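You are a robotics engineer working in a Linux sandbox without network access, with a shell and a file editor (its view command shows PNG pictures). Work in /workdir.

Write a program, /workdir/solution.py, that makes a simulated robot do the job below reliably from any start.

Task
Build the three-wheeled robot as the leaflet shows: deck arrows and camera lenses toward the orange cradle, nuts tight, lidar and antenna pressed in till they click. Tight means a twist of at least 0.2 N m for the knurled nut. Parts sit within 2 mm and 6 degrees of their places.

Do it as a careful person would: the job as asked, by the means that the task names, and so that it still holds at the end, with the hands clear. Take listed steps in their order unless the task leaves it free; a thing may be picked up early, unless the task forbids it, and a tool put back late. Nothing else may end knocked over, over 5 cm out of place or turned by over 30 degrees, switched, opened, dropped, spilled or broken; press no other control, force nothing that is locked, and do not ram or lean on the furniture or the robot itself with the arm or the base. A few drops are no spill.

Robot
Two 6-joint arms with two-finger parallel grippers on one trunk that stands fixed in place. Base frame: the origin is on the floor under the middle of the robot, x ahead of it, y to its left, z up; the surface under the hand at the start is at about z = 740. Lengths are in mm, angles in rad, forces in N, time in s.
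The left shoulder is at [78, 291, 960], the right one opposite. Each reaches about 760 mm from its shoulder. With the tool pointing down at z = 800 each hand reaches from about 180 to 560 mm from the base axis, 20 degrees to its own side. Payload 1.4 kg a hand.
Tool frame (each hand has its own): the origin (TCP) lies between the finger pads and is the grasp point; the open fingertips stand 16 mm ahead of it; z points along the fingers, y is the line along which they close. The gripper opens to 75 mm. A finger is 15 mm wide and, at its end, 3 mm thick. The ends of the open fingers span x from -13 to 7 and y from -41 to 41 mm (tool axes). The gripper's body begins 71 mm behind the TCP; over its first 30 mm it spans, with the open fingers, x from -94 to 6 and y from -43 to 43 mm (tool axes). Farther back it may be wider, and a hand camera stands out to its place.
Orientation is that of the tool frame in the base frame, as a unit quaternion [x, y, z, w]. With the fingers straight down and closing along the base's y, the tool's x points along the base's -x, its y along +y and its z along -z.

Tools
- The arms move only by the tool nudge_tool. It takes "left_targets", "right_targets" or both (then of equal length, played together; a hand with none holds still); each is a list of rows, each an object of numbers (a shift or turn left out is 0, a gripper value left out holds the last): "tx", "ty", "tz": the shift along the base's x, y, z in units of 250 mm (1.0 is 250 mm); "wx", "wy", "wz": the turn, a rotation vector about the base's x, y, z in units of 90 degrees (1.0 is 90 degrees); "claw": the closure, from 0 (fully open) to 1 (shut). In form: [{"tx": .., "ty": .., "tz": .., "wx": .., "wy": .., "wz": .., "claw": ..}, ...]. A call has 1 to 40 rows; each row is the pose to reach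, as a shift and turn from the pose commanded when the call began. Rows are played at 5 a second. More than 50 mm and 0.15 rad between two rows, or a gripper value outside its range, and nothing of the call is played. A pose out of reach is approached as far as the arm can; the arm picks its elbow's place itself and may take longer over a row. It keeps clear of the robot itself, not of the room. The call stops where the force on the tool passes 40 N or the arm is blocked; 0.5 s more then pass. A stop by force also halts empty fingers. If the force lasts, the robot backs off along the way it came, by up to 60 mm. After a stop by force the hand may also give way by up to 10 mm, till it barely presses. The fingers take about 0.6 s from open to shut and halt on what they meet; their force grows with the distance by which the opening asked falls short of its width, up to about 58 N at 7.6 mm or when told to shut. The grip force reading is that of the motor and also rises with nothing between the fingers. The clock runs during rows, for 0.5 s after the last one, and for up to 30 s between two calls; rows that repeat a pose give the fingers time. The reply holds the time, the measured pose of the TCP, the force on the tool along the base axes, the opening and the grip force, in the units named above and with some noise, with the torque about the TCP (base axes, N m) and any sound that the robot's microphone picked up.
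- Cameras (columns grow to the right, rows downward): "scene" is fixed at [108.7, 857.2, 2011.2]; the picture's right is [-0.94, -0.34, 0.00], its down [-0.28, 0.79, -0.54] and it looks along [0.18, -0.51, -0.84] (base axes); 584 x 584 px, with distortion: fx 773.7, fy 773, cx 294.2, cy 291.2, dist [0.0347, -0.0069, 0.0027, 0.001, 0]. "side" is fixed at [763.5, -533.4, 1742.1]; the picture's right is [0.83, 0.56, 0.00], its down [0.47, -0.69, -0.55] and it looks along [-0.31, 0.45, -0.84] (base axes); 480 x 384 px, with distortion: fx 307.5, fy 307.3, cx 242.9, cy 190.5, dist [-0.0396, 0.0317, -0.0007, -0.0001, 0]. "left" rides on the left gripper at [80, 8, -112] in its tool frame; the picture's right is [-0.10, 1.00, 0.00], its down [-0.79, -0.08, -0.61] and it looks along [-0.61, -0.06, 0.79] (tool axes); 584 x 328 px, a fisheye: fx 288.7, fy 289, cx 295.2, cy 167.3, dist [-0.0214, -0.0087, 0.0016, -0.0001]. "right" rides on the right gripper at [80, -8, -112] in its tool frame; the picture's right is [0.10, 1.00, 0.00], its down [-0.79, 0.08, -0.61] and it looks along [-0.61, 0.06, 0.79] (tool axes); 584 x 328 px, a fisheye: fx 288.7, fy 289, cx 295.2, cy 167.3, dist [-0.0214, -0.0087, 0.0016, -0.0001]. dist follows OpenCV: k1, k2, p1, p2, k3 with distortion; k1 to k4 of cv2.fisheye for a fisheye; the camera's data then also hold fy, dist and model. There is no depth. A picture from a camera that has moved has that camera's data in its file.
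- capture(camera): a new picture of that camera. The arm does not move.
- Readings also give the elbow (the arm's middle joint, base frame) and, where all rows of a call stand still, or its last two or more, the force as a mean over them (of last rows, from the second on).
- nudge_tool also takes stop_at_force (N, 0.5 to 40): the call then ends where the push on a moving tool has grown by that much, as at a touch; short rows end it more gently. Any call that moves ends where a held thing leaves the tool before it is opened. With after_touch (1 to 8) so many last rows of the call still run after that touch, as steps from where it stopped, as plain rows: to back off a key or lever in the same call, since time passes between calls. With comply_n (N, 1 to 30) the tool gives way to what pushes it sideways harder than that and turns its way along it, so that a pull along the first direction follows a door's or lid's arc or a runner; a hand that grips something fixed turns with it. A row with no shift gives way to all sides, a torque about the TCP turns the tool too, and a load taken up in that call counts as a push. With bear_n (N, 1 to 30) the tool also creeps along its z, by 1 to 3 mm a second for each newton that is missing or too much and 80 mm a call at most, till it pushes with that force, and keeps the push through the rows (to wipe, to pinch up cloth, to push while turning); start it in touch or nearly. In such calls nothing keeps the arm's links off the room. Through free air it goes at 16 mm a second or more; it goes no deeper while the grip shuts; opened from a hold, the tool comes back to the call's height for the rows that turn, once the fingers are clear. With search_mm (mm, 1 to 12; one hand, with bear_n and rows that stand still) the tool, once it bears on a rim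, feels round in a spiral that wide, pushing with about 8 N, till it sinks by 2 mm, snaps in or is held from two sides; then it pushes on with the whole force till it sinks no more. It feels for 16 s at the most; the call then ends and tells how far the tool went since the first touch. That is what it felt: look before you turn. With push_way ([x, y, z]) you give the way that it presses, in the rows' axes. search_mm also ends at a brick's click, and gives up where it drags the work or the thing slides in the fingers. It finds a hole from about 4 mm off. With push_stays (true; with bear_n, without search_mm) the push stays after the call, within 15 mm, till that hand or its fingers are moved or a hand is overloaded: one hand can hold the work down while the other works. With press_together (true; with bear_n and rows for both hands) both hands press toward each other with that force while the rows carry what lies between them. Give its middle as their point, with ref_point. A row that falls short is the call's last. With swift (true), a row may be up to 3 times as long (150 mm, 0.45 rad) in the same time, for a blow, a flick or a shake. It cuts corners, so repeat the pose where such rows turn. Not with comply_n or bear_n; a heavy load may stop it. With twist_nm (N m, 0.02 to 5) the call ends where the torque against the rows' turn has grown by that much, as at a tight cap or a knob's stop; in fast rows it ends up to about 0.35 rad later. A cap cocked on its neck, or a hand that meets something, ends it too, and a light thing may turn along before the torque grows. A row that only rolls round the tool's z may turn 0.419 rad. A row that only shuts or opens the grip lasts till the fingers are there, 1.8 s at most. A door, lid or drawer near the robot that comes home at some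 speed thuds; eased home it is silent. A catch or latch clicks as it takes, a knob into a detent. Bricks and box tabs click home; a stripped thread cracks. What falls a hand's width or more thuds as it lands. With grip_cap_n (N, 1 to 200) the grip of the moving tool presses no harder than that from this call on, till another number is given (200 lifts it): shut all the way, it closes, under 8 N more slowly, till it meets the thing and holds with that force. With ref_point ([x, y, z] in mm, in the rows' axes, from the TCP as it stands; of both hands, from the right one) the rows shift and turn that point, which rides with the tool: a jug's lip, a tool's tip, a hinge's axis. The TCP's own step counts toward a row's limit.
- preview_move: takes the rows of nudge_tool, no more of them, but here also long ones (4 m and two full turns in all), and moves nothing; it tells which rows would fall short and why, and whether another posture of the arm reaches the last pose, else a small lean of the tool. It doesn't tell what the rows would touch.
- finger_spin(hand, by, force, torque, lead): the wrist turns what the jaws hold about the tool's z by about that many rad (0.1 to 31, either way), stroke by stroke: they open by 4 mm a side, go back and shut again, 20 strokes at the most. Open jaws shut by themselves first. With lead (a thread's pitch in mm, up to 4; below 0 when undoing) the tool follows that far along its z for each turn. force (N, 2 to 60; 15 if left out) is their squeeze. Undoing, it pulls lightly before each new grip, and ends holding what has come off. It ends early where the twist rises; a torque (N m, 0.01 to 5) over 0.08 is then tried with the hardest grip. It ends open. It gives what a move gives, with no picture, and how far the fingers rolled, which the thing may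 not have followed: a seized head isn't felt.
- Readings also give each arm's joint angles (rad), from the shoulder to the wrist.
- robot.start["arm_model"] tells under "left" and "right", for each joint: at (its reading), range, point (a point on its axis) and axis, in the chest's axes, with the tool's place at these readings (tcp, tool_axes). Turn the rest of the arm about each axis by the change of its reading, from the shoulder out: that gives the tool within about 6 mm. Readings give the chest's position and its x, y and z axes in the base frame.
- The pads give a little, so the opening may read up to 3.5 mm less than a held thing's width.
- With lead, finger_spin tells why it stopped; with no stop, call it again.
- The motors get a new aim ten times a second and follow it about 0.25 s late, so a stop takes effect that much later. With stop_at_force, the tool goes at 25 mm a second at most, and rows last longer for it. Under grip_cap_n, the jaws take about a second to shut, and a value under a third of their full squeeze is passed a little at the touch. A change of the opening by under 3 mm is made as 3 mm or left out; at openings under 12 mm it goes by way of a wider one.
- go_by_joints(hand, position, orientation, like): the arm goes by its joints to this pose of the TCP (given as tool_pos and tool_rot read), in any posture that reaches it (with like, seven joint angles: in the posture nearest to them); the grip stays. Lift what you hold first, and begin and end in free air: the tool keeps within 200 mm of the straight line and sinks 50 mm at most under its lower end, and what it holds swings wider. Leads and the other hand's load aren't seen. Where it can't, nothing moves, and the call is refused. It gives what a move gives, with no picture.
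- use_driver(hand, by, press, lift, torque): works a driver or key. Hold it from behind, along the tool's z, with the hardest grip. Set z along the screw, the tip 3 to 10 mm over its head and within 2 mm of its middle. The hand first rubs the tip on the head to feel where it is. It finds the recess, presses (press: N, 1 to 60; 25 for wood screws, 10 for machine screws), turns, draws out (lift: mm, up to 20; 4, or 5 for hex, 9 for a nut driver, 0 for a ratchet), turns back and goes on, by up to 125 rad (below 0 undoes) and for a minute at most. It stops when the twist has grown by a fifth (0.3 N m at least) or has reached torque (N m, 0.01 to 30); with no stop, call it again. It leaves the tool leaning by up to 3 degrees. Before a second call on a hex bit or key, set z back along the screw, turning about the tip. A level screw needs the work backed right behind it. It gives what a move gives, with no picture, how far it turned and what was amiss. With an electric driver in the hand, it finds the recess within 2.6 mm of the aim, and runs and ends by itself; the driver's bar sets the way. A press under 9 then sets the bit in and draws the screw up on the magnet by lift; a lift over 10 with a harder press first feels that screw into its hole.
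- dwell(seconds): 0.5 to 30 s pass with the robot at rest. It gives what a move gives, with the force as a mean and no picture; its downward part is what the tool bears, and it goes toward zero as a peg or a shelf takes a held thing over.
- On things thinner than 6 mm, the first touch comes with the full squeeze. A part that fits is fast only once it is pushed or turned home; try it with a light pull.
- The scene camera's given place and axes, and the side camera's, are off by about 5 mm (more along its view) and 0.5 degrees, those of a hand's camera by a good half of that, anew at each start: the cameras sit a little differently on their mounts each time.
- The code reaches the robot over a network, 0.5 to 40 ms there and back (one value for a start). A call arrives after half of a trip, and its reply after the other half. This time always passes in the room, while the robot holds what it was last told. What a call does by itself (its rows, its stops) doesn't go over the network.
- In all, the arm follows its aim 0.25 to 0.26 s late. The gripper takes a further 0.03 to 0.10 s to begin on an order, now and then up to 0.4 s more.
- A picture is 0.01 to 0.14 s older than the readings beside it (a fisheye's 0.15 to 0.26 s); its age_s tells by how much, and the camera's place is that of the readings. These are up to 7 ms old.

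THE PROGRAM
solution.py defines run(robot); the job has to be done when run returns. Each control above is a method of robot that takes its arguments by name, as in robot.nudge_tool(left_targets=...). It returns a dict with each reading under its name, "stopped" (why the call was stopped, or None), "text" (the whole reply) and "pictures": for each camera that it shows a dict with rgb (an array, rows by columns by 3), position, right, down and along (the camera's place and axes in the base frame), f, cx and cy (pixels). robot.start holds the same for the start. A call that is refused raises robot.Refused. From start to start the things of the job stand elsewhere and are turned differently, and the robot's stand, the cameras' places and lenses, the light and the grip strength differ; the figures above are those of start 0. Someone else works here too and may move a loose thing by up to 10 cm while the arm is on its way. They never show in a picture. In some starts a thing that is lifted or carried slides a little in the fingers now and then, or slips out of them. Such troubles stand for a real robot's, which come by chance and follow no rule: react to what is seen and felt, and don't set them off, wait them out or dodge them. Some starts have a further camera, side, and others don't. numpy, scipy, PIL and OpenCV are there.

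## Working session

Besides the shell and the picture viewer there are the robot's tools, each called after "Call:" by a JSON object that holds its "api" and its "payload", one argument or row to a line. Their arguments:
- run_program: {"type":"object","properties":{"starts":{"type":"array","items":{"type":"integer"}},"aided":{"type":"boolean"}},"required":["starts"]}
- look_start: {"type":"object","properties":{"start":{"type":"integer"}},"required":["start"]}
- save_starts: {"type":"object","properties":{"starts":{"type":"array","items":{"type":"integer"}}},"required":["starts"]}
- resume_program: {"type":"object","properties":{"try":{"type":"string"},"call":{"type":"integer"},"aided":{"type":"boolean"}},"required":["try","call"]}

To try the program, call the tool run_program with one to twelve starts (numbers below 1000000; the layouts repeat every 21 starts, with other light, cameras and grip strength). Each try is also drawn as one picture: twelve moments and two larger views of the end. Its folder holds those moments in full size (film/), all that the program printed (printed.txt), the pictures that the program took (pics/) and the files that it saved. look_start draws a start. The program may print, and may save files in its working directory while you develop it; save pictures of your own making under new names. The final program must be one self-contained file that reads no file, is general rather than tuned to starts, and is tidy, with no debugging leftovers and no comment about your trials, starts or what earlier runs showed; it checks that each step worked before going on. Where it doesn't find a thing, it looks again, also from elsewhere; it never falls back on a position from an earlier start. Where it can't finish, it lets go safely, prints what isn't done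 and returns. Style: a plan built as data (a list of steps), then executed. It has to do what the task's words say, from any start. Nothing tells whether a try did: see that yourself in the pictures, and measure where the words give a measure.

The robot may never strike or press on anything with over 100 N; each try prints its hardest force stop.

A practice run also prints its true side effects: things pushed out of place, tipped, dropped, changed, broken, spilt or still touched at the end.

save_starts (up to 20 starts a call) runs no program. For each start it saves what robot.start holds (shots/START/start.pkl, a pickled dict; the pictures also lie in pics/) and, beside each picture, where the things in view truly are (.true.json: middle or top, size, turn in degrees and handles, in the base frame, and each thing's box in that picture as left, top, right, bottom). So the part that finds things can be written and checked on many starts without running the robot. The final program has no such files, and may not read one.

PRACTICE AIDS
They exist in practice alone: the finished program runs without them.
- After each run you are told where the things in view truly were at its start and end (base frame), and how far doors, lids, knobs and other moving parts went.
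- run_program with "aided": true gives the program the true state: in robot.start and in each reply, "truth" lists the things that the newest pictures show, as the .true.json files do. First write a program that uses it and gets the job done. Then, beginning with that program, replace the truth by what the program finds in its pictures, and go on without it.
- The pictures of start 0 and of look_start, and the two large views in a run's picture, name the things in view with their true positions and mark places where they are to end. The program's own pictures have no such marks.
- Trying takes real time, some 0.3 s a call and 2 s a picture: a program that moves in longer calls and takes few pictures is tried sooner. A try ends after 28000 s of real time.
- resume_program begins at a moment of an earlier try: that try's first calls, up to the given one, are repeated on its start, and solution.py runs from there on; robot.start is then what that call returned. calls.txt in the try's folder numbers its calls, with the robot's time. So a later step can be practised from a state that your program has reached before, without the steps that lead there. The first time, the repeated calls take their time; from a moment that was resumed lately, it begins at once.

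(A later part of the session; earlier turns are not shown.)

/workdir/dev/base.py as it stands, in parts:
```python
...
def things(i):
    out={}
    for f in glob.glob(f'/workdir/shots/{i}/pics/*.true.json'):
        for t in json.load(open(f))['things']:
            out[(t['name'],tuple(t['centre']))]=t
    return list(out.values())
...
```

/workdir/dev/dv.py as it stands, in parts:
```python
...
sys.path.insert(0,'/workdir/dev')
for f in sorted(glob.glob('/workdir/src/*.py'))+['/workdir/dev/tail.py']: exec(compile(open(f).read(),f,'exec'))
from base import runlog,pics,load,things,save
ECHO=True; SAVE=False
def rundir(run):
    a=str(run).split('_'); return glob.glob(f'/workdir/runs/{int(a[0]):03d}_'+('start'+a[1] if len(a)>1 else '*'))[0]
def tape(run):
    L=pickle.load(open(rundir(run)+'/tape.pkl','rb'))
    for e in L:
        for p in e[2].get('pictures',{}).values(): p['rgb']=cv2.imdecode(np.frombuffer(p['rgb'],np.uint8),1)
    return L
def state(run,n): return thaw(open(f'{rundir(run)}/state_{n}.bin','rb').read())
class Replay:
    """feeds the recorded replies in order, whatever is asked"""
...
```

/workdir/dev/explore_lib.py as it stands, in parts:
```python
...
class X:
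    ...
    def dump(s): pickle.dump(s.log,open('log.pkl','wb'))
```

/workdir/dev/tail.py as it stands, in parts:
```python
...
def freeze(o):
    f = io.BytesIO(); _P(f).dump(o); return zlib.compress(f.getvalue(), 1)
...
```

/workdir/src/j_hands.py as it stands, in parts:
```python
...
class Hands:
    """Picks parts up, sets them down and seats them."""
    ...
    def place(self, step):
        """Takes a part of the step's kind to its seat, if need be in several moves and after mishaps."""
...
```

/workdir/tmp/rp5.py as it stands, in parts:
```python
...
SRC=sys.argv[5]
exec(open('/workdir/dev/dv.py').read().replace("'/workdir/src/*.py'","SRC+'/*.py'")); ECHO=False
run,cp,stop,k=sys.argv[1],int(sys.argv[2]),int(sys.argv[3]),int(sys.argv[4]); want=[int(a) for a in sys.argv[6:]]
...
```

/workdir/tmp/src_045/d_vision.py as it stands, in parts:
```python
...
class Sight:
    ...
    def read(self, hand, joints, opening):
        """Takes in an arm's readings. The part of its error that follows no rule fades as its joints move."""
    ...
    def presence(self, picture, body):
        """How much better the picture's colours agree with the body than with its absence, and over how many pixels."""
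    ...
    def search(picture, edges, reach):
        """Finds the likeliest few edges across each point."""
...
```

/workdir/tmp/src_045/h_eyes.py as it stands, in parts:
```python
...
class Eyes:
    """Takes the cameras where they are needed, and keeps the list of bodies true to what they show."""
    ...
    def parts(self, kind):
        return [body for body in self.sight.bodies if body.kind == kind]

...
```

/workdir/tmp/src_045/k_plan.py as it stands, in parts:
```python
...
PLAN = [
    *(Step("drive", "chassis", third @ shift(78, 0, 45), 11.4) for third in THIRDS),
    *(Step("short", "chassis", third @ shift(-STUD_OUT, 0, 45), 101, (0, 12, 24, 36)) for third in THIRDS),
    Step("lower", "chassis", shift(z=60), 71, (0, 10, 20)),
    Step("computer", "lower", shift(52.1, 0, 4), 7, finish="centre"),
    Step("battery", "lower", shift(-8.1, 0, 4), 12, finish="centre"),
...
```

```bash
cd /workdir && python - <<'EOF'
exec(open('/workdir/dev/dv.py').read())
for t in things(0): print({k:v for k,v in t.items() if k in('name','size','centre','yaw','tilt')})
EOF
grep -h "gripped" runs/04[25]_*/notes.txt | awk '{k=$5; s[k]+=$4; n[k]++} END{for(k in s) print k, s[k]/n[k], n[k]}' | sort -n; sed -n 120,185p src/c_parts.py
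```

```text
{'name': 'drive unit', 'centre': [276.0, 471.0, 761.0], 'size': [93.0, 54.0, 54.0], 'yaw': 98.0, 'tilt': 11}
{'name': 'drive unit', 'centre': [357.0, 483.0, 761.0], 'size': [93.0, 54.0, 54.0], 'yaw': 94.0, 'tilt': 11}
{'name': 'drive unit', 'centre': [256.0, 295.0, 770.0], 'size': [93.0, 54.0, 54.0], 'yaw': 160.0, 'tilt': 12}
{'name': 'short spacer', 'centre': [378.0, -236.0, 755.0], 'size': [15.0, 15.0, 30.0], 'yaw': -61.0, 'tilt': 0}
{'name': 'short spacer', 'centre': [302.0, -84.0, 755.0], 'size': [15.0, 15.0, 30.0], 'yaw': 15.0, 'tilt': 0}
{'name': 'short spacer', 'centre': [389.0, -491.0, 755.0], 'size': [15.0, 15.0, 30.0], 'yaw': 90.0, 'tilt': 0}
{'name': 'long spacer', 'centre': [346.0, -333.0, 765.0], 'size': [15.0, 15.0, 50.0], 'yaw': -145.0, 'tilt': 0}
{'name': 'long spacer', 'centre': [238.0, -258.0, 771.0], 'size': [15.0, 15.0, 50.0], 'yaw': 46.0, 'tilt': 0}
{'name': 'long spacer', 'centre': [293.0, -42.0, 765.0], 'size': [15.0, 15.0, 50.0], 'yaw': 30.0, 'tilt': 0}
{'name': 'lower deck', 'centre': [481.0, 221.0, 760.0], 'size': [172.0, 172.0, 17.0], 'yaw': -170.0, 'tilt': 0}
{'name': 'upper deck', 'centre': [524.0, -273.0, 761.0], 'size': [172.0, 172.0, 18.0], 'yaw': 4.0, 'tilt': 8}
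{'name': 'robot battery', 'centre': [495.0, 382.0, 755.0], 'size': [72.0, 36.0, 30.0], 'yaw': 178.0, 'tilt': 0}
{'name': 'robot computer', 'centre': [642.0, 330.0, 751.0], 'size': [56.0, 34.0, 22.0], 'yaw': -171.0, 'tilt': 0}
{'name': 'stereo camera', 'centre': [333.0, -400.0, 754.0], 'size': [66.0, 24.0, 28.0], 'yaw': 155.0, 'tilt': 0}
{'name': 'knurled nut', 'centre': [495.0, -504.0, 748.0], 'size': [27.0, 27.0, 17.0], 'yaw': 130.0, 'tilt': 0}
{'name': 'knurled nut', 'centre': [331.0, -527.0, 748.0], 'size': [27.0, 27.0, 17.0], 'yaw': -50.0, 'tilt': 0}
2.30 2.1 4
8.30 9.29 20
14 13.4939 115
22.60 23.1625 24
26.20 25.5596 52
33.00 33.0636 11
35.10 36.2524 63
35.30 35.3833 18
37.00 36.6474 19
40.40 40.1 4
42.40 42.305 20
46.20 48.6733 15
54.00 52.8649 37
55.20 54.95 18
62.40 62.05 2
64.60 65.1 2
71.00 71.28 5
class Kind:
    """What the bodies of one shape have in common: how they stand, the turns that don't matter, how they may fall."""
    name: str
    stances: np.ndarray
    turns: np.ndarray
    tumbles: tuple = ()
    tilts: float = radians(2)
    raised: float = 1.0
    swing: float = np.pi


KINDS = {
    "station": Kind("chassis in its jig", STATION[None], UPRIGHT),
    "leaflet": Kind("leaflet", UPRIGHT, UPRIGHT, tilts=radians(0.01), raised=0, swing=0.6),
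    "lower": Kind("lower deck", UPRIGHT, UPRIGHT, tilts=radians(6)),
    "upper": Kind("upper deck", UPRIGHT, UPRIGHT, tilts=radians(6)),
    "battery": Kind("battery", UPRIGHT, HALF_TURNS, TUMBLES),
    "computer": Kind("computer", UPRIGHT, HALF_TURNS, TUMBLES),
    "drive": Kind("drive unit", turn("y", radians([-11.3, -11.3, -11.3, 0])) @ turn("x", radians([0, -16, 16, 0])),
                  UPRIGHT, tuple(turn("y", radians(-11.3)) @ SIDES[:2]), radians(9)),
    "lidar": Kind("lidar", turn("y", radians([0, 27])), ROUND, TUMBLES[::2], radians(5)),
    "antenna": Kind("antenna", np.array([np.eye(4), turn("y", radians(91))]), ROUND),
    "long": Kind("long spacer", np.array([np.eye(4), LYING]), ROUND_BOTH_WAYS, tilts=radians(6)),
    "nut": Kind("nut", UPRIGHT, ROUND, TUMBLES[::2]),
    "stereo": Kind("stereo camera", UPRIGHT, UPRIGHT, TUMBLES),
    "short": Kind("short spacer", np.array([np.eye(4), LYING]), ROUND_BOTH_WAYS, tilts=radians(6)),
}


def finger_balls():
    """Balls (x, y, z, radius) that fill the finger on the side of +y, its pad at y = 0."""
    balls = []
    for z in (14.5, 11, 7, 3, -2, -8, -15, -23, -32, -42, -52):
        back = np.interp(-z, (-16, 12.4, 40, 52), (-5, -29, -60, -96))
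        radius = np.interp(-z, (-16, 12.4, 40, 52), (1.5, 3.7, 9.2, 12))
        count = int((7 - back - 2 * radius) / max(4, 1.5 * radius)) + 2
        balls += [(x, radius, z, radius) for x in np.linspace(back + radius, 7 - radius, count)]
    return np.array(balls)


FINGER_BALLS = finger_balls()
PALM_BALLS = np.array([(x, y, -66, 12) for x in np.linspace(-85, -2, 6) for y in np.linspace(-32, 32, 5)]
                      + [(x, y, -88, 14) for x in np.linspace(-80, -8, 4) for y in (-29, 0, 29)]
                      + [(-44, 0, z, 31) for z in (-110, -135, -165)] + [(x, 0, -114, 7) for x in range(0, 70, 12)])


def hand_balls(hand, opening):
    """Balls that fill a hand, in its tool frame. They swell away from the tips, where the hand's place is less sure."""
    one = FINGER_BALLS + (0, opening / 2, 0, 0)
    balls = np.vstack([one, one * (1, -1, 1, 1), PALM_BALLS, (82, -8 * SIDE[hand], -115, 16)])
    balls[:, 3] += 0.025 * np.maximum(np.hypot(balls[:, 0], balls[:, 2]) - 30, 0)
    return balls


def link_balls(hand, joints):
    """Balls along the wrist and the arm, in the base frame."""
    frames = arm_frames(hand, joints)
    along = [(3, [(-64, 0, 72, 40), (0, 0, 30, 38), (0, 0, 0, 42)]),
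             (2, [(0, 0, 0, 50), (-55, 0, 45, 52), *((-60, 0, z, 44) for z in (100, 150, 200))]),
             (1, [(0, 0, 264 * u, 48) for u in (0.55, 0.78)])]
    return np.concatenate([placed(frames[link], np.array(balls, float)) for link, balls in along], -2)


def placed(frame, balls):
    middles = carry(frame, balls[:, :3])
    return np.concatenate([middles, np.broadcast_to(balls[:, 3:], middles.shape[:-1] + (1,))], -1)
```

```bash
cd /workdir && for d in runs/045_*; do echo "== $d"; awk '/STEP 18/{p=1} p' $d/notes.txt | grep -v " fit \|candidate\|found \|TEXT\|  rub\|  see\|checkpoint\|doubt\|STEP\|plan\|pick miss\|gripped\|hover" | sed 's/  */ /g' | cut -c1-170 | head -14; done
```

```text
== runs/045_start274
[1336 4335s] face -1.00 -0.17 0.80 [-169.11 7.93 127.33]
[1336 4336s] move right 22.60 False [366.85 -36.94 740. ] [-15.2 41.98 99.7 36.97 -14.84 -75.89] [ 39.93 41.2 100.38 24.25 1.64 9.83]
[1354 4360s] set down [-1.02 -0.73 -5.23 -0.44 0.21 -0.06]
[1359 4364s] move left 22.60 True [474.6 30.62 858.15] [-62.25 57.71 79.47 44.89 -29.63 87.8 ] [ -18.9 42.92 78.11 50.17 28.54 -109.04]
[1382 4413s] approach [-2.67 0.07 3.03 2.02 4.44 -0.12] lean [ 1.57 4. -0. ]
[1389 4464s] down [ 0.58 0.4 -6.88 -0.07 0.36 0.02] 0.12 to 0.00 stride 4.53 lag [ 0.43 -2.16 1.8 -2.32 -0.78 -0.89]
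[1392 4474s] centre [-1.3 1.3 -0.52 0.69 -0.26 -0.61]
[1393 4492s] centred [-0.24 0.77 -0.74 0.6 -0.19 -0.37]
[1399 4504s] verify 0.70 [-1.29 0.14 1.01 0.26 1.76 0.16] 0.70 [-1.65 0.16 1.05 0.32 2.46 0.17]
== runs/045_start275
[1113 3765s] face -1.00 -0.15 0.77 [-162.99 5.03 134.99]
[1113 3765s] move right 22.60 True [460.99 -17.36 858.46] [-14.97 27.14 127.51 -0.13 14.35 23.42] [ 30.55 38.95 74.76 49.82 -25.61 -53.25]
[1135 3800s] approach [-3.75 -1.21 3.6 -0.96 4.04 -0.15] lean [-1.26 4.11 0. ]
[1143 3853s] down [-0. 0.24 -6.99 0.44 0.35 -0.04] 0.01 to 0.00 stride 6.70 lag [ 0.58 -2.22 1.49 -1.79 1.4 0.78]
[1146 3861s] centre [ 0. 1.03 0.56 -0.58 0.01 -0.06]
[1152 3876s] verify 0.69 [-0.62 1. 0.75 -0.34 1.37 0.75] 0.76 [-0.81 1.06 0.79 -0.22 1.88 0.83]
== runs/045_start277
[1042 3592s] face 1.00 -0.13 -0.71 [152.22 9.28 149.53]
[1042 3592s] move right 22.60 True [419.64 -70.56 858.56] [-37.44 54.68 73.4 54.54 15.68 96.71] [ 31.02 35.08 80.13 57.53 -12.96 -57.38]
[1064 3632s] approach [-2.21 -1.48 4.68 -1.58 3.9 -0.13] lean [-1.37 4.07 0. ]
[1069 3658s] down [-0.29 0.69 -7.01 0.1 -0.12 -0.13] -0.01 to 0.00 stride 6.64 lag [ 0.23 -1.69 1.01 -1.25 0.79 0.65]
[1072 3666s] centre [-0.2 0.73 0.37 -0.12 0.55 0.63]
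[1078 3681s] verify 0.55 [-0.57 0.75 0.76 -0.38 2.17 0.53] 0.54 [-0.83 0.79 0.77 -0.3 2.76 0.58]
== runs/045_start278
[1136 3660s] face 1.00 -0.13 -0.75 [161.55 0.53 141.46]
[1136 3661s] move right 22.60 True [459.63 -18.26 858.49] [-21.09 61.37 64.16 55.05 38.26 90.37] [ 27.83 37.74 79.57 44.05 -33.13 -56.45]
[1158 3718s] approach [-2.33 0.93 3.3 -1.74 4.33 -0.14] lean [-1.42 4.06 0. ]
[1165 3757s] down [ 0.46 0.21 -4.2 0.39 0.43 -0.38] 2.80 to 0.00 stride 6.32 lag [ 0.64 -2.05 1.89 -2.26 1.2 -1.25]
[1167 3773s] down [-0.05 -1.04 -9.26 0.01 0.42 -0.59] -2.26 to 0.00 stride 2.47 lag [-0.31 2.03 1.63 -0.87 1.57 -1.39]
[1170 3782s] centre [-0.17 0.1 0.85 -0.27 -0.5 0.05]
[1176 3800s] verify 0.46 [-0.47 0.1 1.21 -0.7 1.89 0.04] 0.59 [-3.32 -0.85 2.22 -0.57 3.04 0.15]
[1180 3807s] verify 0.58 [-0.04 -0.36 1.09 -0.93 1.08 -0.34] 0.58 [-0.29 -0.41 1.19 -0.91 1.55 -0.36]
== runs/045_start280
[1216 3891s] face -1.00 -0.15 0.77 [-168.92 1.6 139.19]
[1216 3892s] move right 22.60 True [ 469.61 -118.61 858.59] [ 17.03 36.08 109.32 36.75 7.01 101.13] [ 25.67 45.35 63.38 69.11 -7.33 -63.78]
[1238 3943s] approach [ 0.23 0.55 4.81 -0.47 2.13 -0.08] lean [-1.4 4.06 0. ]
[1242 3966s] down [-0.33 -0.26 -6.65 0.27 -0.03 -0.05] 0.35 to 0.00 stride 5.07 lag [ 0.48 -1.71 0.96 -1.25 0.98 0.94]
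[1245 3975s] centre [ 0.33 0.54 0.41 -0.19 0.49 1.03]
[1251 3990s] verify 0.57 [-1.27 0.09 0.96 -0.77 1.18 0.61] 0.58 [-1.71 0.09 1.07 -0.75 2.03 0.74]
== runs/045_start282
[1218 4269s] face 1.00 0.94 0.75 [159.55 5.35 140.43]
[1218 4269s] move right 64.60 True [524.56 33.59 858.24] [ 5.66 34.85 137.26 -44.07 2.01 1.7 ] [42.11 43.55 78.83 14.6 32.22 30. ]
[1240 4298s] approach [-2.38 -0.34 5.02 -1.34 3.99 -0.22] lean [-1.35 4.08 0. ]
[1250 4366s] down [ 0.47 1.51 -6.43 0.24 -0.13 0.15] 0.57 to 0.00 stride 5.11 lag [ 0.2 -1.74 0.84 -2.03 1.28 -0.71]
[1253 4373s] centre [ 0.14 0.3 -0.13 0.21 -1.32 -0. ]
[1259 4386s] verify 0.87 [-0.27 0.29 0.63 0.03 1.3 -0.17] 0.87 [-0.37 0.32 0.67 0.03 1.39 -0.18]
== runs/045_start283
[1189 4115s] face -1.00 -0.16 0.81 [-173.34 -9.28 123.87]
[1189 4116s] move right 22.60 True [472.87 83.3 858.44] [ -3.43 22.21 160.03 -40.98 37.63 33.71] [ 33.88 44.17 76.55 22.85 -41.11 -40.23]
[1211 4156s] approach [-2.95 -0.2 4.44 -1.64 4.02 0. ] lean [-1.3 4.1 0. ]
[1228 4270s] missed [-0.96 0.17 -1.18 -0.59 5.46 0.45]
[1237 4298s] approach [ 0.47 -1.49 8.7 -0.87 3.52 -0.16] lean [-1.33 4.09 0. ]
[1253 4399s] missed [-0.75 0.17 -0.66 -1.79 5.01 0.18]
[1262 4442s] approach [-4.02 -1.59 4.19 -1.38 4.27 0.06] lean [-1.33 4.09 0. ]
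[1282 4579s] missed [-0.86 0.63 -1.71 -0.03 6.37 0.25]
[1291 4606s] approach [-1.97 0.01 4.52 -1.57 3.94 -0.18] lean [-1.33 4.09 0. ]
[1310 4735s] missed [-0.61 0.2 -1.92 -0.37 6.58 -0.37]
[1314 4753s] TROUBLE the stereo camera does not go into its seat 
[1324 4773s] set down [-1.75 1.63 -0.15 0.33 0.47 0.02]
[1329 4779s] move right 22.60 True [471.37 84.09 858.46] [60.61 49.49 93.24 36.93 51.62 88.4 ] [ 33.83 43.71 77.86 21.97 -41.06 -40.19]
[1349 4809s] approach [-1.69 -0.46 6.57 -0.82 3.75 0.06] lean [-1.33 4.09 0. ]
== runs/045_start286
[1156 4112s] face -1.00 -0.14 0.72 [-147.99 -17.1 143.63]
[1156 4113s] haul right bite 12.00 width 52.00 lean 56.00 [ -4.21 84.66 30.7 11.43 -18.12 -13.05]
[1159 4116s] relocate (stereo) ([ 778.09 -294.21 737.89])
[1168 4130s] face -1.00 -0.15 0.77 [-167.76 1.66 138.64]
[1168 4131s] haul right bite 9.00 width 48.00 lean 56.00 [ -3.89 85.61 28.71 12.42 -17.87 -12.84]
[1178 4140s] TROUBLE the fingers do not get down beside the stereo camera 
[1181 4144s] haul right bite 7.00 width 48.00 lean 56.00 [ -4.01 85.61 28.7 12.45 -17.97 -12.91]
[1194 4155s] pinched 22.80 48.00
[1198 4161s] relocate (stereo) ([ 703.73 -288.41 741.39])
[1207 4173s] face -1.00 -0.06 0.69 [-143.3 -8.44 149.36]
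[1207 4173s] move right 22.60 False [356.23 10.98 740. ] [ -1.46 77.07 41.17 18.78 -10.93 -12.68] [ 52.52 31.64 131.99 -25.72 15.39 16.65]
[1225 4199s] set down [-7.55 -7.7 -7.73 -1.62 1.98 0.04]
[1230 4204s] move left 22.60 True [466.1 80.17 858.21] [-51.07 43.74 96.53 39.73 -6.07 98.7 ] [ -20.22 41.07 73.14 64.5 7.5 -108.46]
[1255 4245s] approach [-2.89 -0.38 4.4 1.67 4.08 -0.04] lean [ 1.54 4.01 -0. ]
== runs/045_start288
[1257 4591s] face 1.00 0.81 0.73 [156.25 -10.61 143.94]
[1257 4591s] move right 64.60 True [462.94 79.43 858.31] [-37.97 32.62 119.88 34.42 -42.84 -98.99] [51. 43.24 73.42 32.39 33. 41.79]
[1278 4625s] approach [-2.92 -0.67 4.17 -1.59 3.99 -0.02] lean [-1.38 4.07 0. ]
[1286 4677s] down [ 1.13 0.36 -6.35 0.19 -0.48 -0.09] 0.65 to 0.00 stride 5.78 lag [ 0.29 -1.92 0.93 -1.45 0.89 -0.76]
[1289 4685s] centre [-0.71 0.2 0.21 0.03 0.46 0.07]
[1295 4699s] verify 0.81 [-0.28 0.5 0.54 0.35 1.35 0.63] 0.81 [-0.38 0.54 0.57 0.38 1.48 0.69]
== runs/045_start291
[1125 3545s] face -1.00 -0.13 0.70 [-150.3 20.21 153.28]
[1125 3545s] move right 22.60 True [420.38 -70.66 858.58] [ 3.48 28. 121.13 27.2 14.59 72.55] [ 32.37 33.62 80.96 57.49 -12.79 -55.84]
[1146 3580s] approach [-0.87 -0.65 6.06 -1.21 3.68 -0.3 ] lean [-1.35 4.08 0. ]
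[1152 3611s] down [-0.73 -0.29 -7.44 0.27 -0.24 -0.26] -0.44 to 0.00 stride 5.21 lag [ 0.45 -1.28 0.25 -0.78 0.85 0.55]
[1155 3620s] centre [ 0.37 1.05 0.51 -0.17 -0.04 0.22]
[1156 3631s] centred [-0.57 0.83 -0.67 -0.26 0.34 0.05]
[1162 3639s] verify 0.67 [-0.97 0.5 0.81 -0.57 0.75 -0.15] 0.68 [-1.2 0.49 0.89 -0.52 1.27 -0.14]
```

```bash
cd /workdir && cat src/b_shapes.py && cat > tmp/st1.py <<'EOF'
"""collects (sight, picture) snapshots that show the stereo camera closely, from replays of the last step"""
import sys,glob,re
SRC='/workdir/tmp/src_045'
exec(open('/workdir/dev/dv.py').read().replace("'/workdir/src/*.py'","SRC+'/*.py'")); ECHO=False
out=[]
orig=Eyes.shoot
for st in (274,275,277,278,280,282,283,286,288,291):
    run=f'045_{st}'; cp=int(re.search(r'\[(\d+) \d+s\] === STEP 18',open(rundir(run)+'/notes.txt').read())[1])
    L=tape(run); R=Replay(L,cp); eyes=state(run,cp); eyes.rig.robot=R; H=Hands(eyes); S=eyes.sight; shots=[]
    def shoot(self,camera):
        p=orig(self,camera); shots.append((R.i,p)); return p
    Eyes.shoot=shoot
    def flush():
        while shots:
            i,p=shots.pop(0); b=eyes.parts('stereo')
            if b and p in eyes.album and S.presence(p,b[0])[1]>900:
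                R0=eyes.rig.robot; eyes.rig.robot=None
                twin=pickle.loads(pickle.dumps(None)); album=eyes.album; eyes.album=[p]
                out.append((st,i,freeze(eyes))); eyes.album=album; eyes.rig.robot=R0
    keep={}
    for cls,name in ((Hands,'see'),(Hands,'verify'),(Eyes,'check')):
        keep[cls,name]=getattr(cls,name)
        def wrap(f):
            def g(self,*a,**kw):
                try: return f(self,*a,**kw)
                finally: flush()
            return g
        setattr(cls,name,wrap(getattr(cls,name)))
    try: H.place(PLAN[18])
    except (Replay.End,AssertionError) as e: print('ended',repr(e)[:80])
    for (cls,name),f in keep.items(): setattr(cls,name,f)
    print(st,R.i,len(out))
pickle.dump(out,open('/workdir/tmp/stereo.pkl','wb'))
EOF
cat dev/tail.py
```

```text
# ---------------------------------------------------------------- shapes

# Tones of a face that looks up (brightness and two colour differences, the bench being 1, 0, 0), then
# how much its brightness and its hue vary.
MATERIALS = {
    "unknown": (0.85, 0.01, 0.02, 0.6, 0.08), "bench": (1, 0, 0, 0.13, 0.016), "shadow": (0.8, 0, 0, 0.16, 0.018),
    "gloom": (0.6, 0, 0, 0.35, 0.02), "fixture": (1.13, 0.01, 0.01, 0.22, 0.016), "gripper": (0.55, 0.01, 0.01, 0.3, 0.02),
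    "black": (0.47, 0, 0, 0.3, 0.02), "ink": (0.28, 0, -0.01, 0.3, 0.03), "dark": (0.6, 0, 0, 0.2, 0.018),
    "hole": (0.3, 0.01, 0.02, 0.65, 0.06), "rubber": (0.43, 0, -0.01, 0.32, 0.035), "rim": (0.4, -0.07, -0.04, 0.45, 0.08),
    "steel": (1.05, 0.01, 0, 0.33, 0.016), "alloy": (1.4, 0.02, 0.01, 0.24, 0.016), "case": (0.8, 0, 0, 0.2, 0.018),
    "plate": (1.5, 0.03, 0.015, 0.19, 0.016), "white": (1.72, 0.04, 0.05, 0.14, 0.02), "label": (1.6, 0.03, 0.05, 0.35, 0.05),
    "paper": (1.55, 0.07, 0.1, 0.28, 0.025), "wood": (0.86, 0.1, 0.21, 0.28, 0.04), "teal": (0.97, -0.33, -0.16, 0.16, 0.06),
    "orange": (1.07, 0.48, 0.52, 0.25, 0.1), "red": (0.67, 0.5, 0.3, 0.22, 0.1), "brass": (1.05, 0.17, 0.45, 0.33, 0.07),
    "yellow": (1.34, 0.21, 0.72, 0.18, 0.08), "purple": (0.78, 0.16, -0.26, 0.22, 0.04),
    "fins": (0.66, 0.15, -0.25, 0.25, 0.04), "blue": (0.55, -0.1, -0.24, 0.25, 0.1),
}
MATERIAL = {name: index for index, name in enumerate(MATERIALS)}
MATERIAL_TABLE = np.array(list(MATERIALS.values()), np.float32)
WHITE = np.array([1.68, 1.63, 1.59])
TO_TONES = np.array([[1 / 3, 1 / 3, 1 / 3], [0.6, -0.6, 0], [0.3, 0.3, -0.6]]).T


def lit(material, upness):
    """Tones of a material on a face whose normal has this upward part."""
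    light = np.clip(0.5 + 0.5 * upness, 0.42, 1).astype(np.float32)
    return MATERIAL_TABLE[material, :3] * light[..., None] ** np.array([1, 0.7, 0.7], np.float32)


def shades(tones):
    """Tones as the log of the brightness and a hue that hardly depends on it."""
    return np.concatenate([np.log(tones[..., :1] + 0.08), tones[..., 1:] / (tones[..., :1] + 0.15)], -1)


def likeness(seen, expected, material):
    """Log likelihood of the shades seen where a material should show the expected ones."""
    bright, hue = MATERIAL_TABLE[material, 3], MATERIAL_TABLE[material, 4]
    miss = (seen - expected) ** 2
    return -np.log(bright * hue * hue) - 3.5 * np.log1p((miss[..., 0] / bright ** 2 + (miss[..., 1] + miss[..., 2]) / hue ** 2) / 4)


def prism(outline, bottom, top, material):
    return np.array([(x, y, z) for z in (bottom, top) for x, y in outline], float), material


def box(xs, ys, zs, material):
    return prism(list(itertools.product(xs, ys)), *zs, material)


def cylinder(radius, bottom, top, material, at=(0, 0), top_radius=None, sides=24):
    angles = np.arange(sides) * 2 * np.pi / sides
    ring = np.c_[np.cos(angles), np.sin(angles), 0 * angles] * 2 / (1 + np.cos(np.pi / sides))
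    return np.vstack([ring * radius + (*at, bottom), ring * (top_radius or radius) + (*at, top)]), material


def moved(frame, solids):
    return [(carry(frame, points), material) for points, material in solids]


def threefold(solids):
    return [solid for k in range(3) for solid in moved(turn("z", k * 2 * np.pi / 3), solids)]


class Shape:
    """Convex solids, with points along their edges and over their faces."""

    def __init__(self, solids, step=2.0):
        self.solids = solids
        self.corners = np.vstack([points for points, _ in solids])
        self.middle = (self.corners.min(0) + self.corners.max(0)) / 2
        self.radius = norm(self.corners - self.middle, axis=1).max()
        planes, edges, faces, first = [], [], [], 0
        for points, material in solids:
            hull = ConvexHull(points)
            face = np.argmax(abs(hull.equations[:, None] - hull.equations).max(2) < 1e-4, axis=1)
            planes.append(hull.equations[np.unique(face)])
            for i, neighbours in enumerate(hull.neighbors):
                for j in neighbours[(neighbours > i) & (face[neighbours] != face[i])]:
                    a, b = np.intersect1d(hull.simplices[i], hull.simplices[j])
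                    count = max(1, int(norm(points[a] - points[b]) / step))
                    edges += [(first + a, first + b, (k + 0.5) / count, *hull.equations[i, :3], *hull.equations[j, :3])
                              for k in range(count)]
                faces.append((points[hull.simplices[i]], hull.equations[i, :3], MATERIAL[material]))
            first += len(points)
        self.planes = np.vstack(planes)
        self.starts = np.cumsum([0] + [len(p) for p in planes[:-1]])
        self.plane_solid = np.repeat(np.arange(len(planes)), [len(p) for p in planes])
        self.materials = np.array([MATERIAL[material] for _, material in solids])
        edges = np.array(edges)
        self.edge_ends, self.edge_part = edges[:, :2].astype(int), edges[:, 2:3]
        a, b = self.corners[self.edge_ends.T]
        self.edge_points, self.edge_ways = a + (b - a) * self.edge_part, unit(b - a)
        self.edge_faces = edges[:, 3:6], edges[:, 6:9]
        self.edge_round = (edges[:, 3:6] * edges[:, 6:9]).sum(1) > 0.85
        self._cover(faces)

    def _cover(self, faces, count=6000, keep=700):
        """Spreads points over the outside, more densely on the scarcer materials, so that any first few cover it evenly."""
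        corners, normals, materials = (np.array(column) for column in zip(*faces))
        areas = norm(np.cross(corners[:, 1] - corners[:, 0], corners[:, 2] - corners[:, 0]), axis=1) / 2
        random = np.random.default_rng(0)
        face = random.choice(len(areas), count, p=areas / areas.sum())
        points = (corners[face] * random.dirichlet((1, 1, 1), count)[..., None]).sum(1)
        outer = self.distance(points + 0.02 * normals[face]) > 0
        points, normals, materials = points[outer], normals[face[outer]], materials[face[outer]]
        self.material_areas = np.bincount(materials) * areas.sum() / count
        features = np.c_[points, 0.15 * self.radius * normals, 99 * materials].astype(np.float32)
        density, apart, order = self.material_areas[materials] ** -0.4, np.full(len(points), np.inf), [0]
        while len(order) < keep:
            apart = np.minimum(apart, cdist(features[order[-1:]], features, "sqeuclidean")[0] * density)
            order.append(apart.argmax())
        self.skin, self.skin_normals, self.skin_materials = points[order], normals[order], materials[order]

    def skin_areas(self, count=None):
        """The area that each of the first points of the skin stands for."""
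        materials = self.skin_materials[:count]
        return self.material_areas[materials] / np.bincount(materials)[materials]

    def distance(self, points):
        """Distance from the surface, negative inside (too small off corners)."""
        planes, points = self.planes.astype(np.float32), points.astype(np.float32).T
        return np.min([(part[:, :3] @ points + part[:, 3:]).max(0) for part in np.split(planes, self.starts[1:])], 0)

    def hit(self, origin, ways):
        """Depth (inf for a miss), material and normal at which rays from one point meet the shape."""
        heights = (self.planes[:, :3] @ origin + self.planes[:, 3]).astype(np.float32)
        slopes = (ways @ self.planes[:, :3].T).astype(np.float32) + np.float32(1e-12)
        depths = -heights / slopes
        entries = np.where(slopes < 0, depths, -np.inf)
        enter = np.maximum.reduceat(entries, self.starts, axis=1)
        leave = np.minimum.reduceat(np.where(slopes < 0, np.inf, depths), self.starts, axis=1)
        enter = np.where((enter < leave) & (enter > 0), enter, np.inf)
        solid = enter.argmin(1)
        plane = np.where(self.plane_solid == solid[:, None], entries, -np.inf).argmax(1)
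        return enter.min(1), self.materials[solid], self.planes[plane, :3]




# ======================================================================== dev tail
import pickle, time, traceback, io, base64, zlib, os
np.set_printoptions(precision=2, suppress=True, linewidth=220)
_T0 = time.time(); _NOTES = []; _TAPE = None
def _fmt(a):
    if isinstance(a, (float, np.floating)): return f"{a:.2f}"
    if isinstance(a, (list, tuple)): return "(" + " ".join(_fmt(b) for b in a) + ")"
    return str(a)
def note(*a):
    _NOTES.append(f"[{len(_TAPE.log) - 1 + _TAPE.base if _TAPE else 0} {time.time() - _T0:.0f}s] " + " ".join(_fmt(b) for b in a))
    if ECHO: print(_NOTES[-1])
ECHO = False; TIME_CAP = 5400; MAX_MISHAPS = 4
class Tape:
    def __init__(s, robot):
        s._r = robot; s.start = robot.start; s.Refused = robot.Refused; s.base = 0
        s.log = [("start", {}, s.slim(robot.start), 0)]; s.spent = 0
    def slim(s, r):
        r = dict(r)
        if "pictures" in r:
            r["pictures"] = {c: {**p, "rgb": cv2.imencode(".png", np.asarray(p["rgb"]))[1].tobytes()} for c, p in r["pictures"].items()}
        return r
    def __getattr__(s, name):
        def call(**kw):
            t = time.time()
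            if t - _T0 > TIME_CAP: raise SystemExit("time cap")
            try: r = getattr(s._r, name)(**kw)
            except s.Refused as e:
                s.log.append((name, kw, {"refused": str(e)}, time.time() - t)); note("REFUSED", name, e); raise
            s.log.append((name, kw, s.slim(r), time.time() - t)); s.spent += time.time() - t
            return r
        return call
class _P(pickle.Pickler):
    def persistent_id(s, o):
        if isinstance(o, type) and globals().get(o.__name__) is o and o.__module__ == Trouble.__module__: return ("g", o.__name__)
        if isinstance(o, Shape):
            for k, v in SHAPES.items():
                if v is o: return ("s", k)
        if isinstance(o, Tape) or _TAPE and o is _TAPE.Refused: return ("r", 0)
class _U(pickle.Unpickler):
    def persistent_load(s, i): return globals()[i[1]] if i[0] == "g" else SHAPES[i[1]] if i[0] == "s" else _TAPE
def freeze(o):
    f = io.BytesIO(); _P(f).dump(o); return zlib.compress(f.getvalue(), 1)
def thaw(b):
    o = _U(io.BytesIO(zlib.decompress(b))).load()
    if isinstance(o, Eyes):
        for h in HANDS:
            if "BUILD_ERRORS" in globals() and (h, "length") not in o.sight.belief.values: o.sight.belief.put((h, "length"), np.zeros(6), BUILD_ERRORS["length"])
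        o.rig.troubles = (Trouble, ValueError, LookupError) + ((_TAPE.Refused,) if _TAPE else ())
    return o
def checkpoint(o, name=""):
    if SAVE:
        n = len(_TAPE.log) - 1 + _TAPE.base
        open(f"state_{n}.bin", "wb").write(freeze(o)); note("checkpoint", name)
SAVE = True
_final_run = globals().get("run")
def run(robot):
    global _TAPE
    _TAPE = Tape(robot)
    try: dev_main(_TAPE)
    except BaseException:
        note(traceback.format_exc()); print(traceback.format_exc()[-300:])
    finally:
        pickle.dump(_TAPE.log, open("tape.pkl", "wb")); open("notes.txt", "w").write("\n".join(_NOTES) + "\n")
        print(f"calls {len(_TAPE.log) - 1} pics {sum(e[0] == 'capture' for e in _TAPE.log)} real {time.time() - _T0:.0f}s in calls {_TAPE.spent:.0f}s")
```

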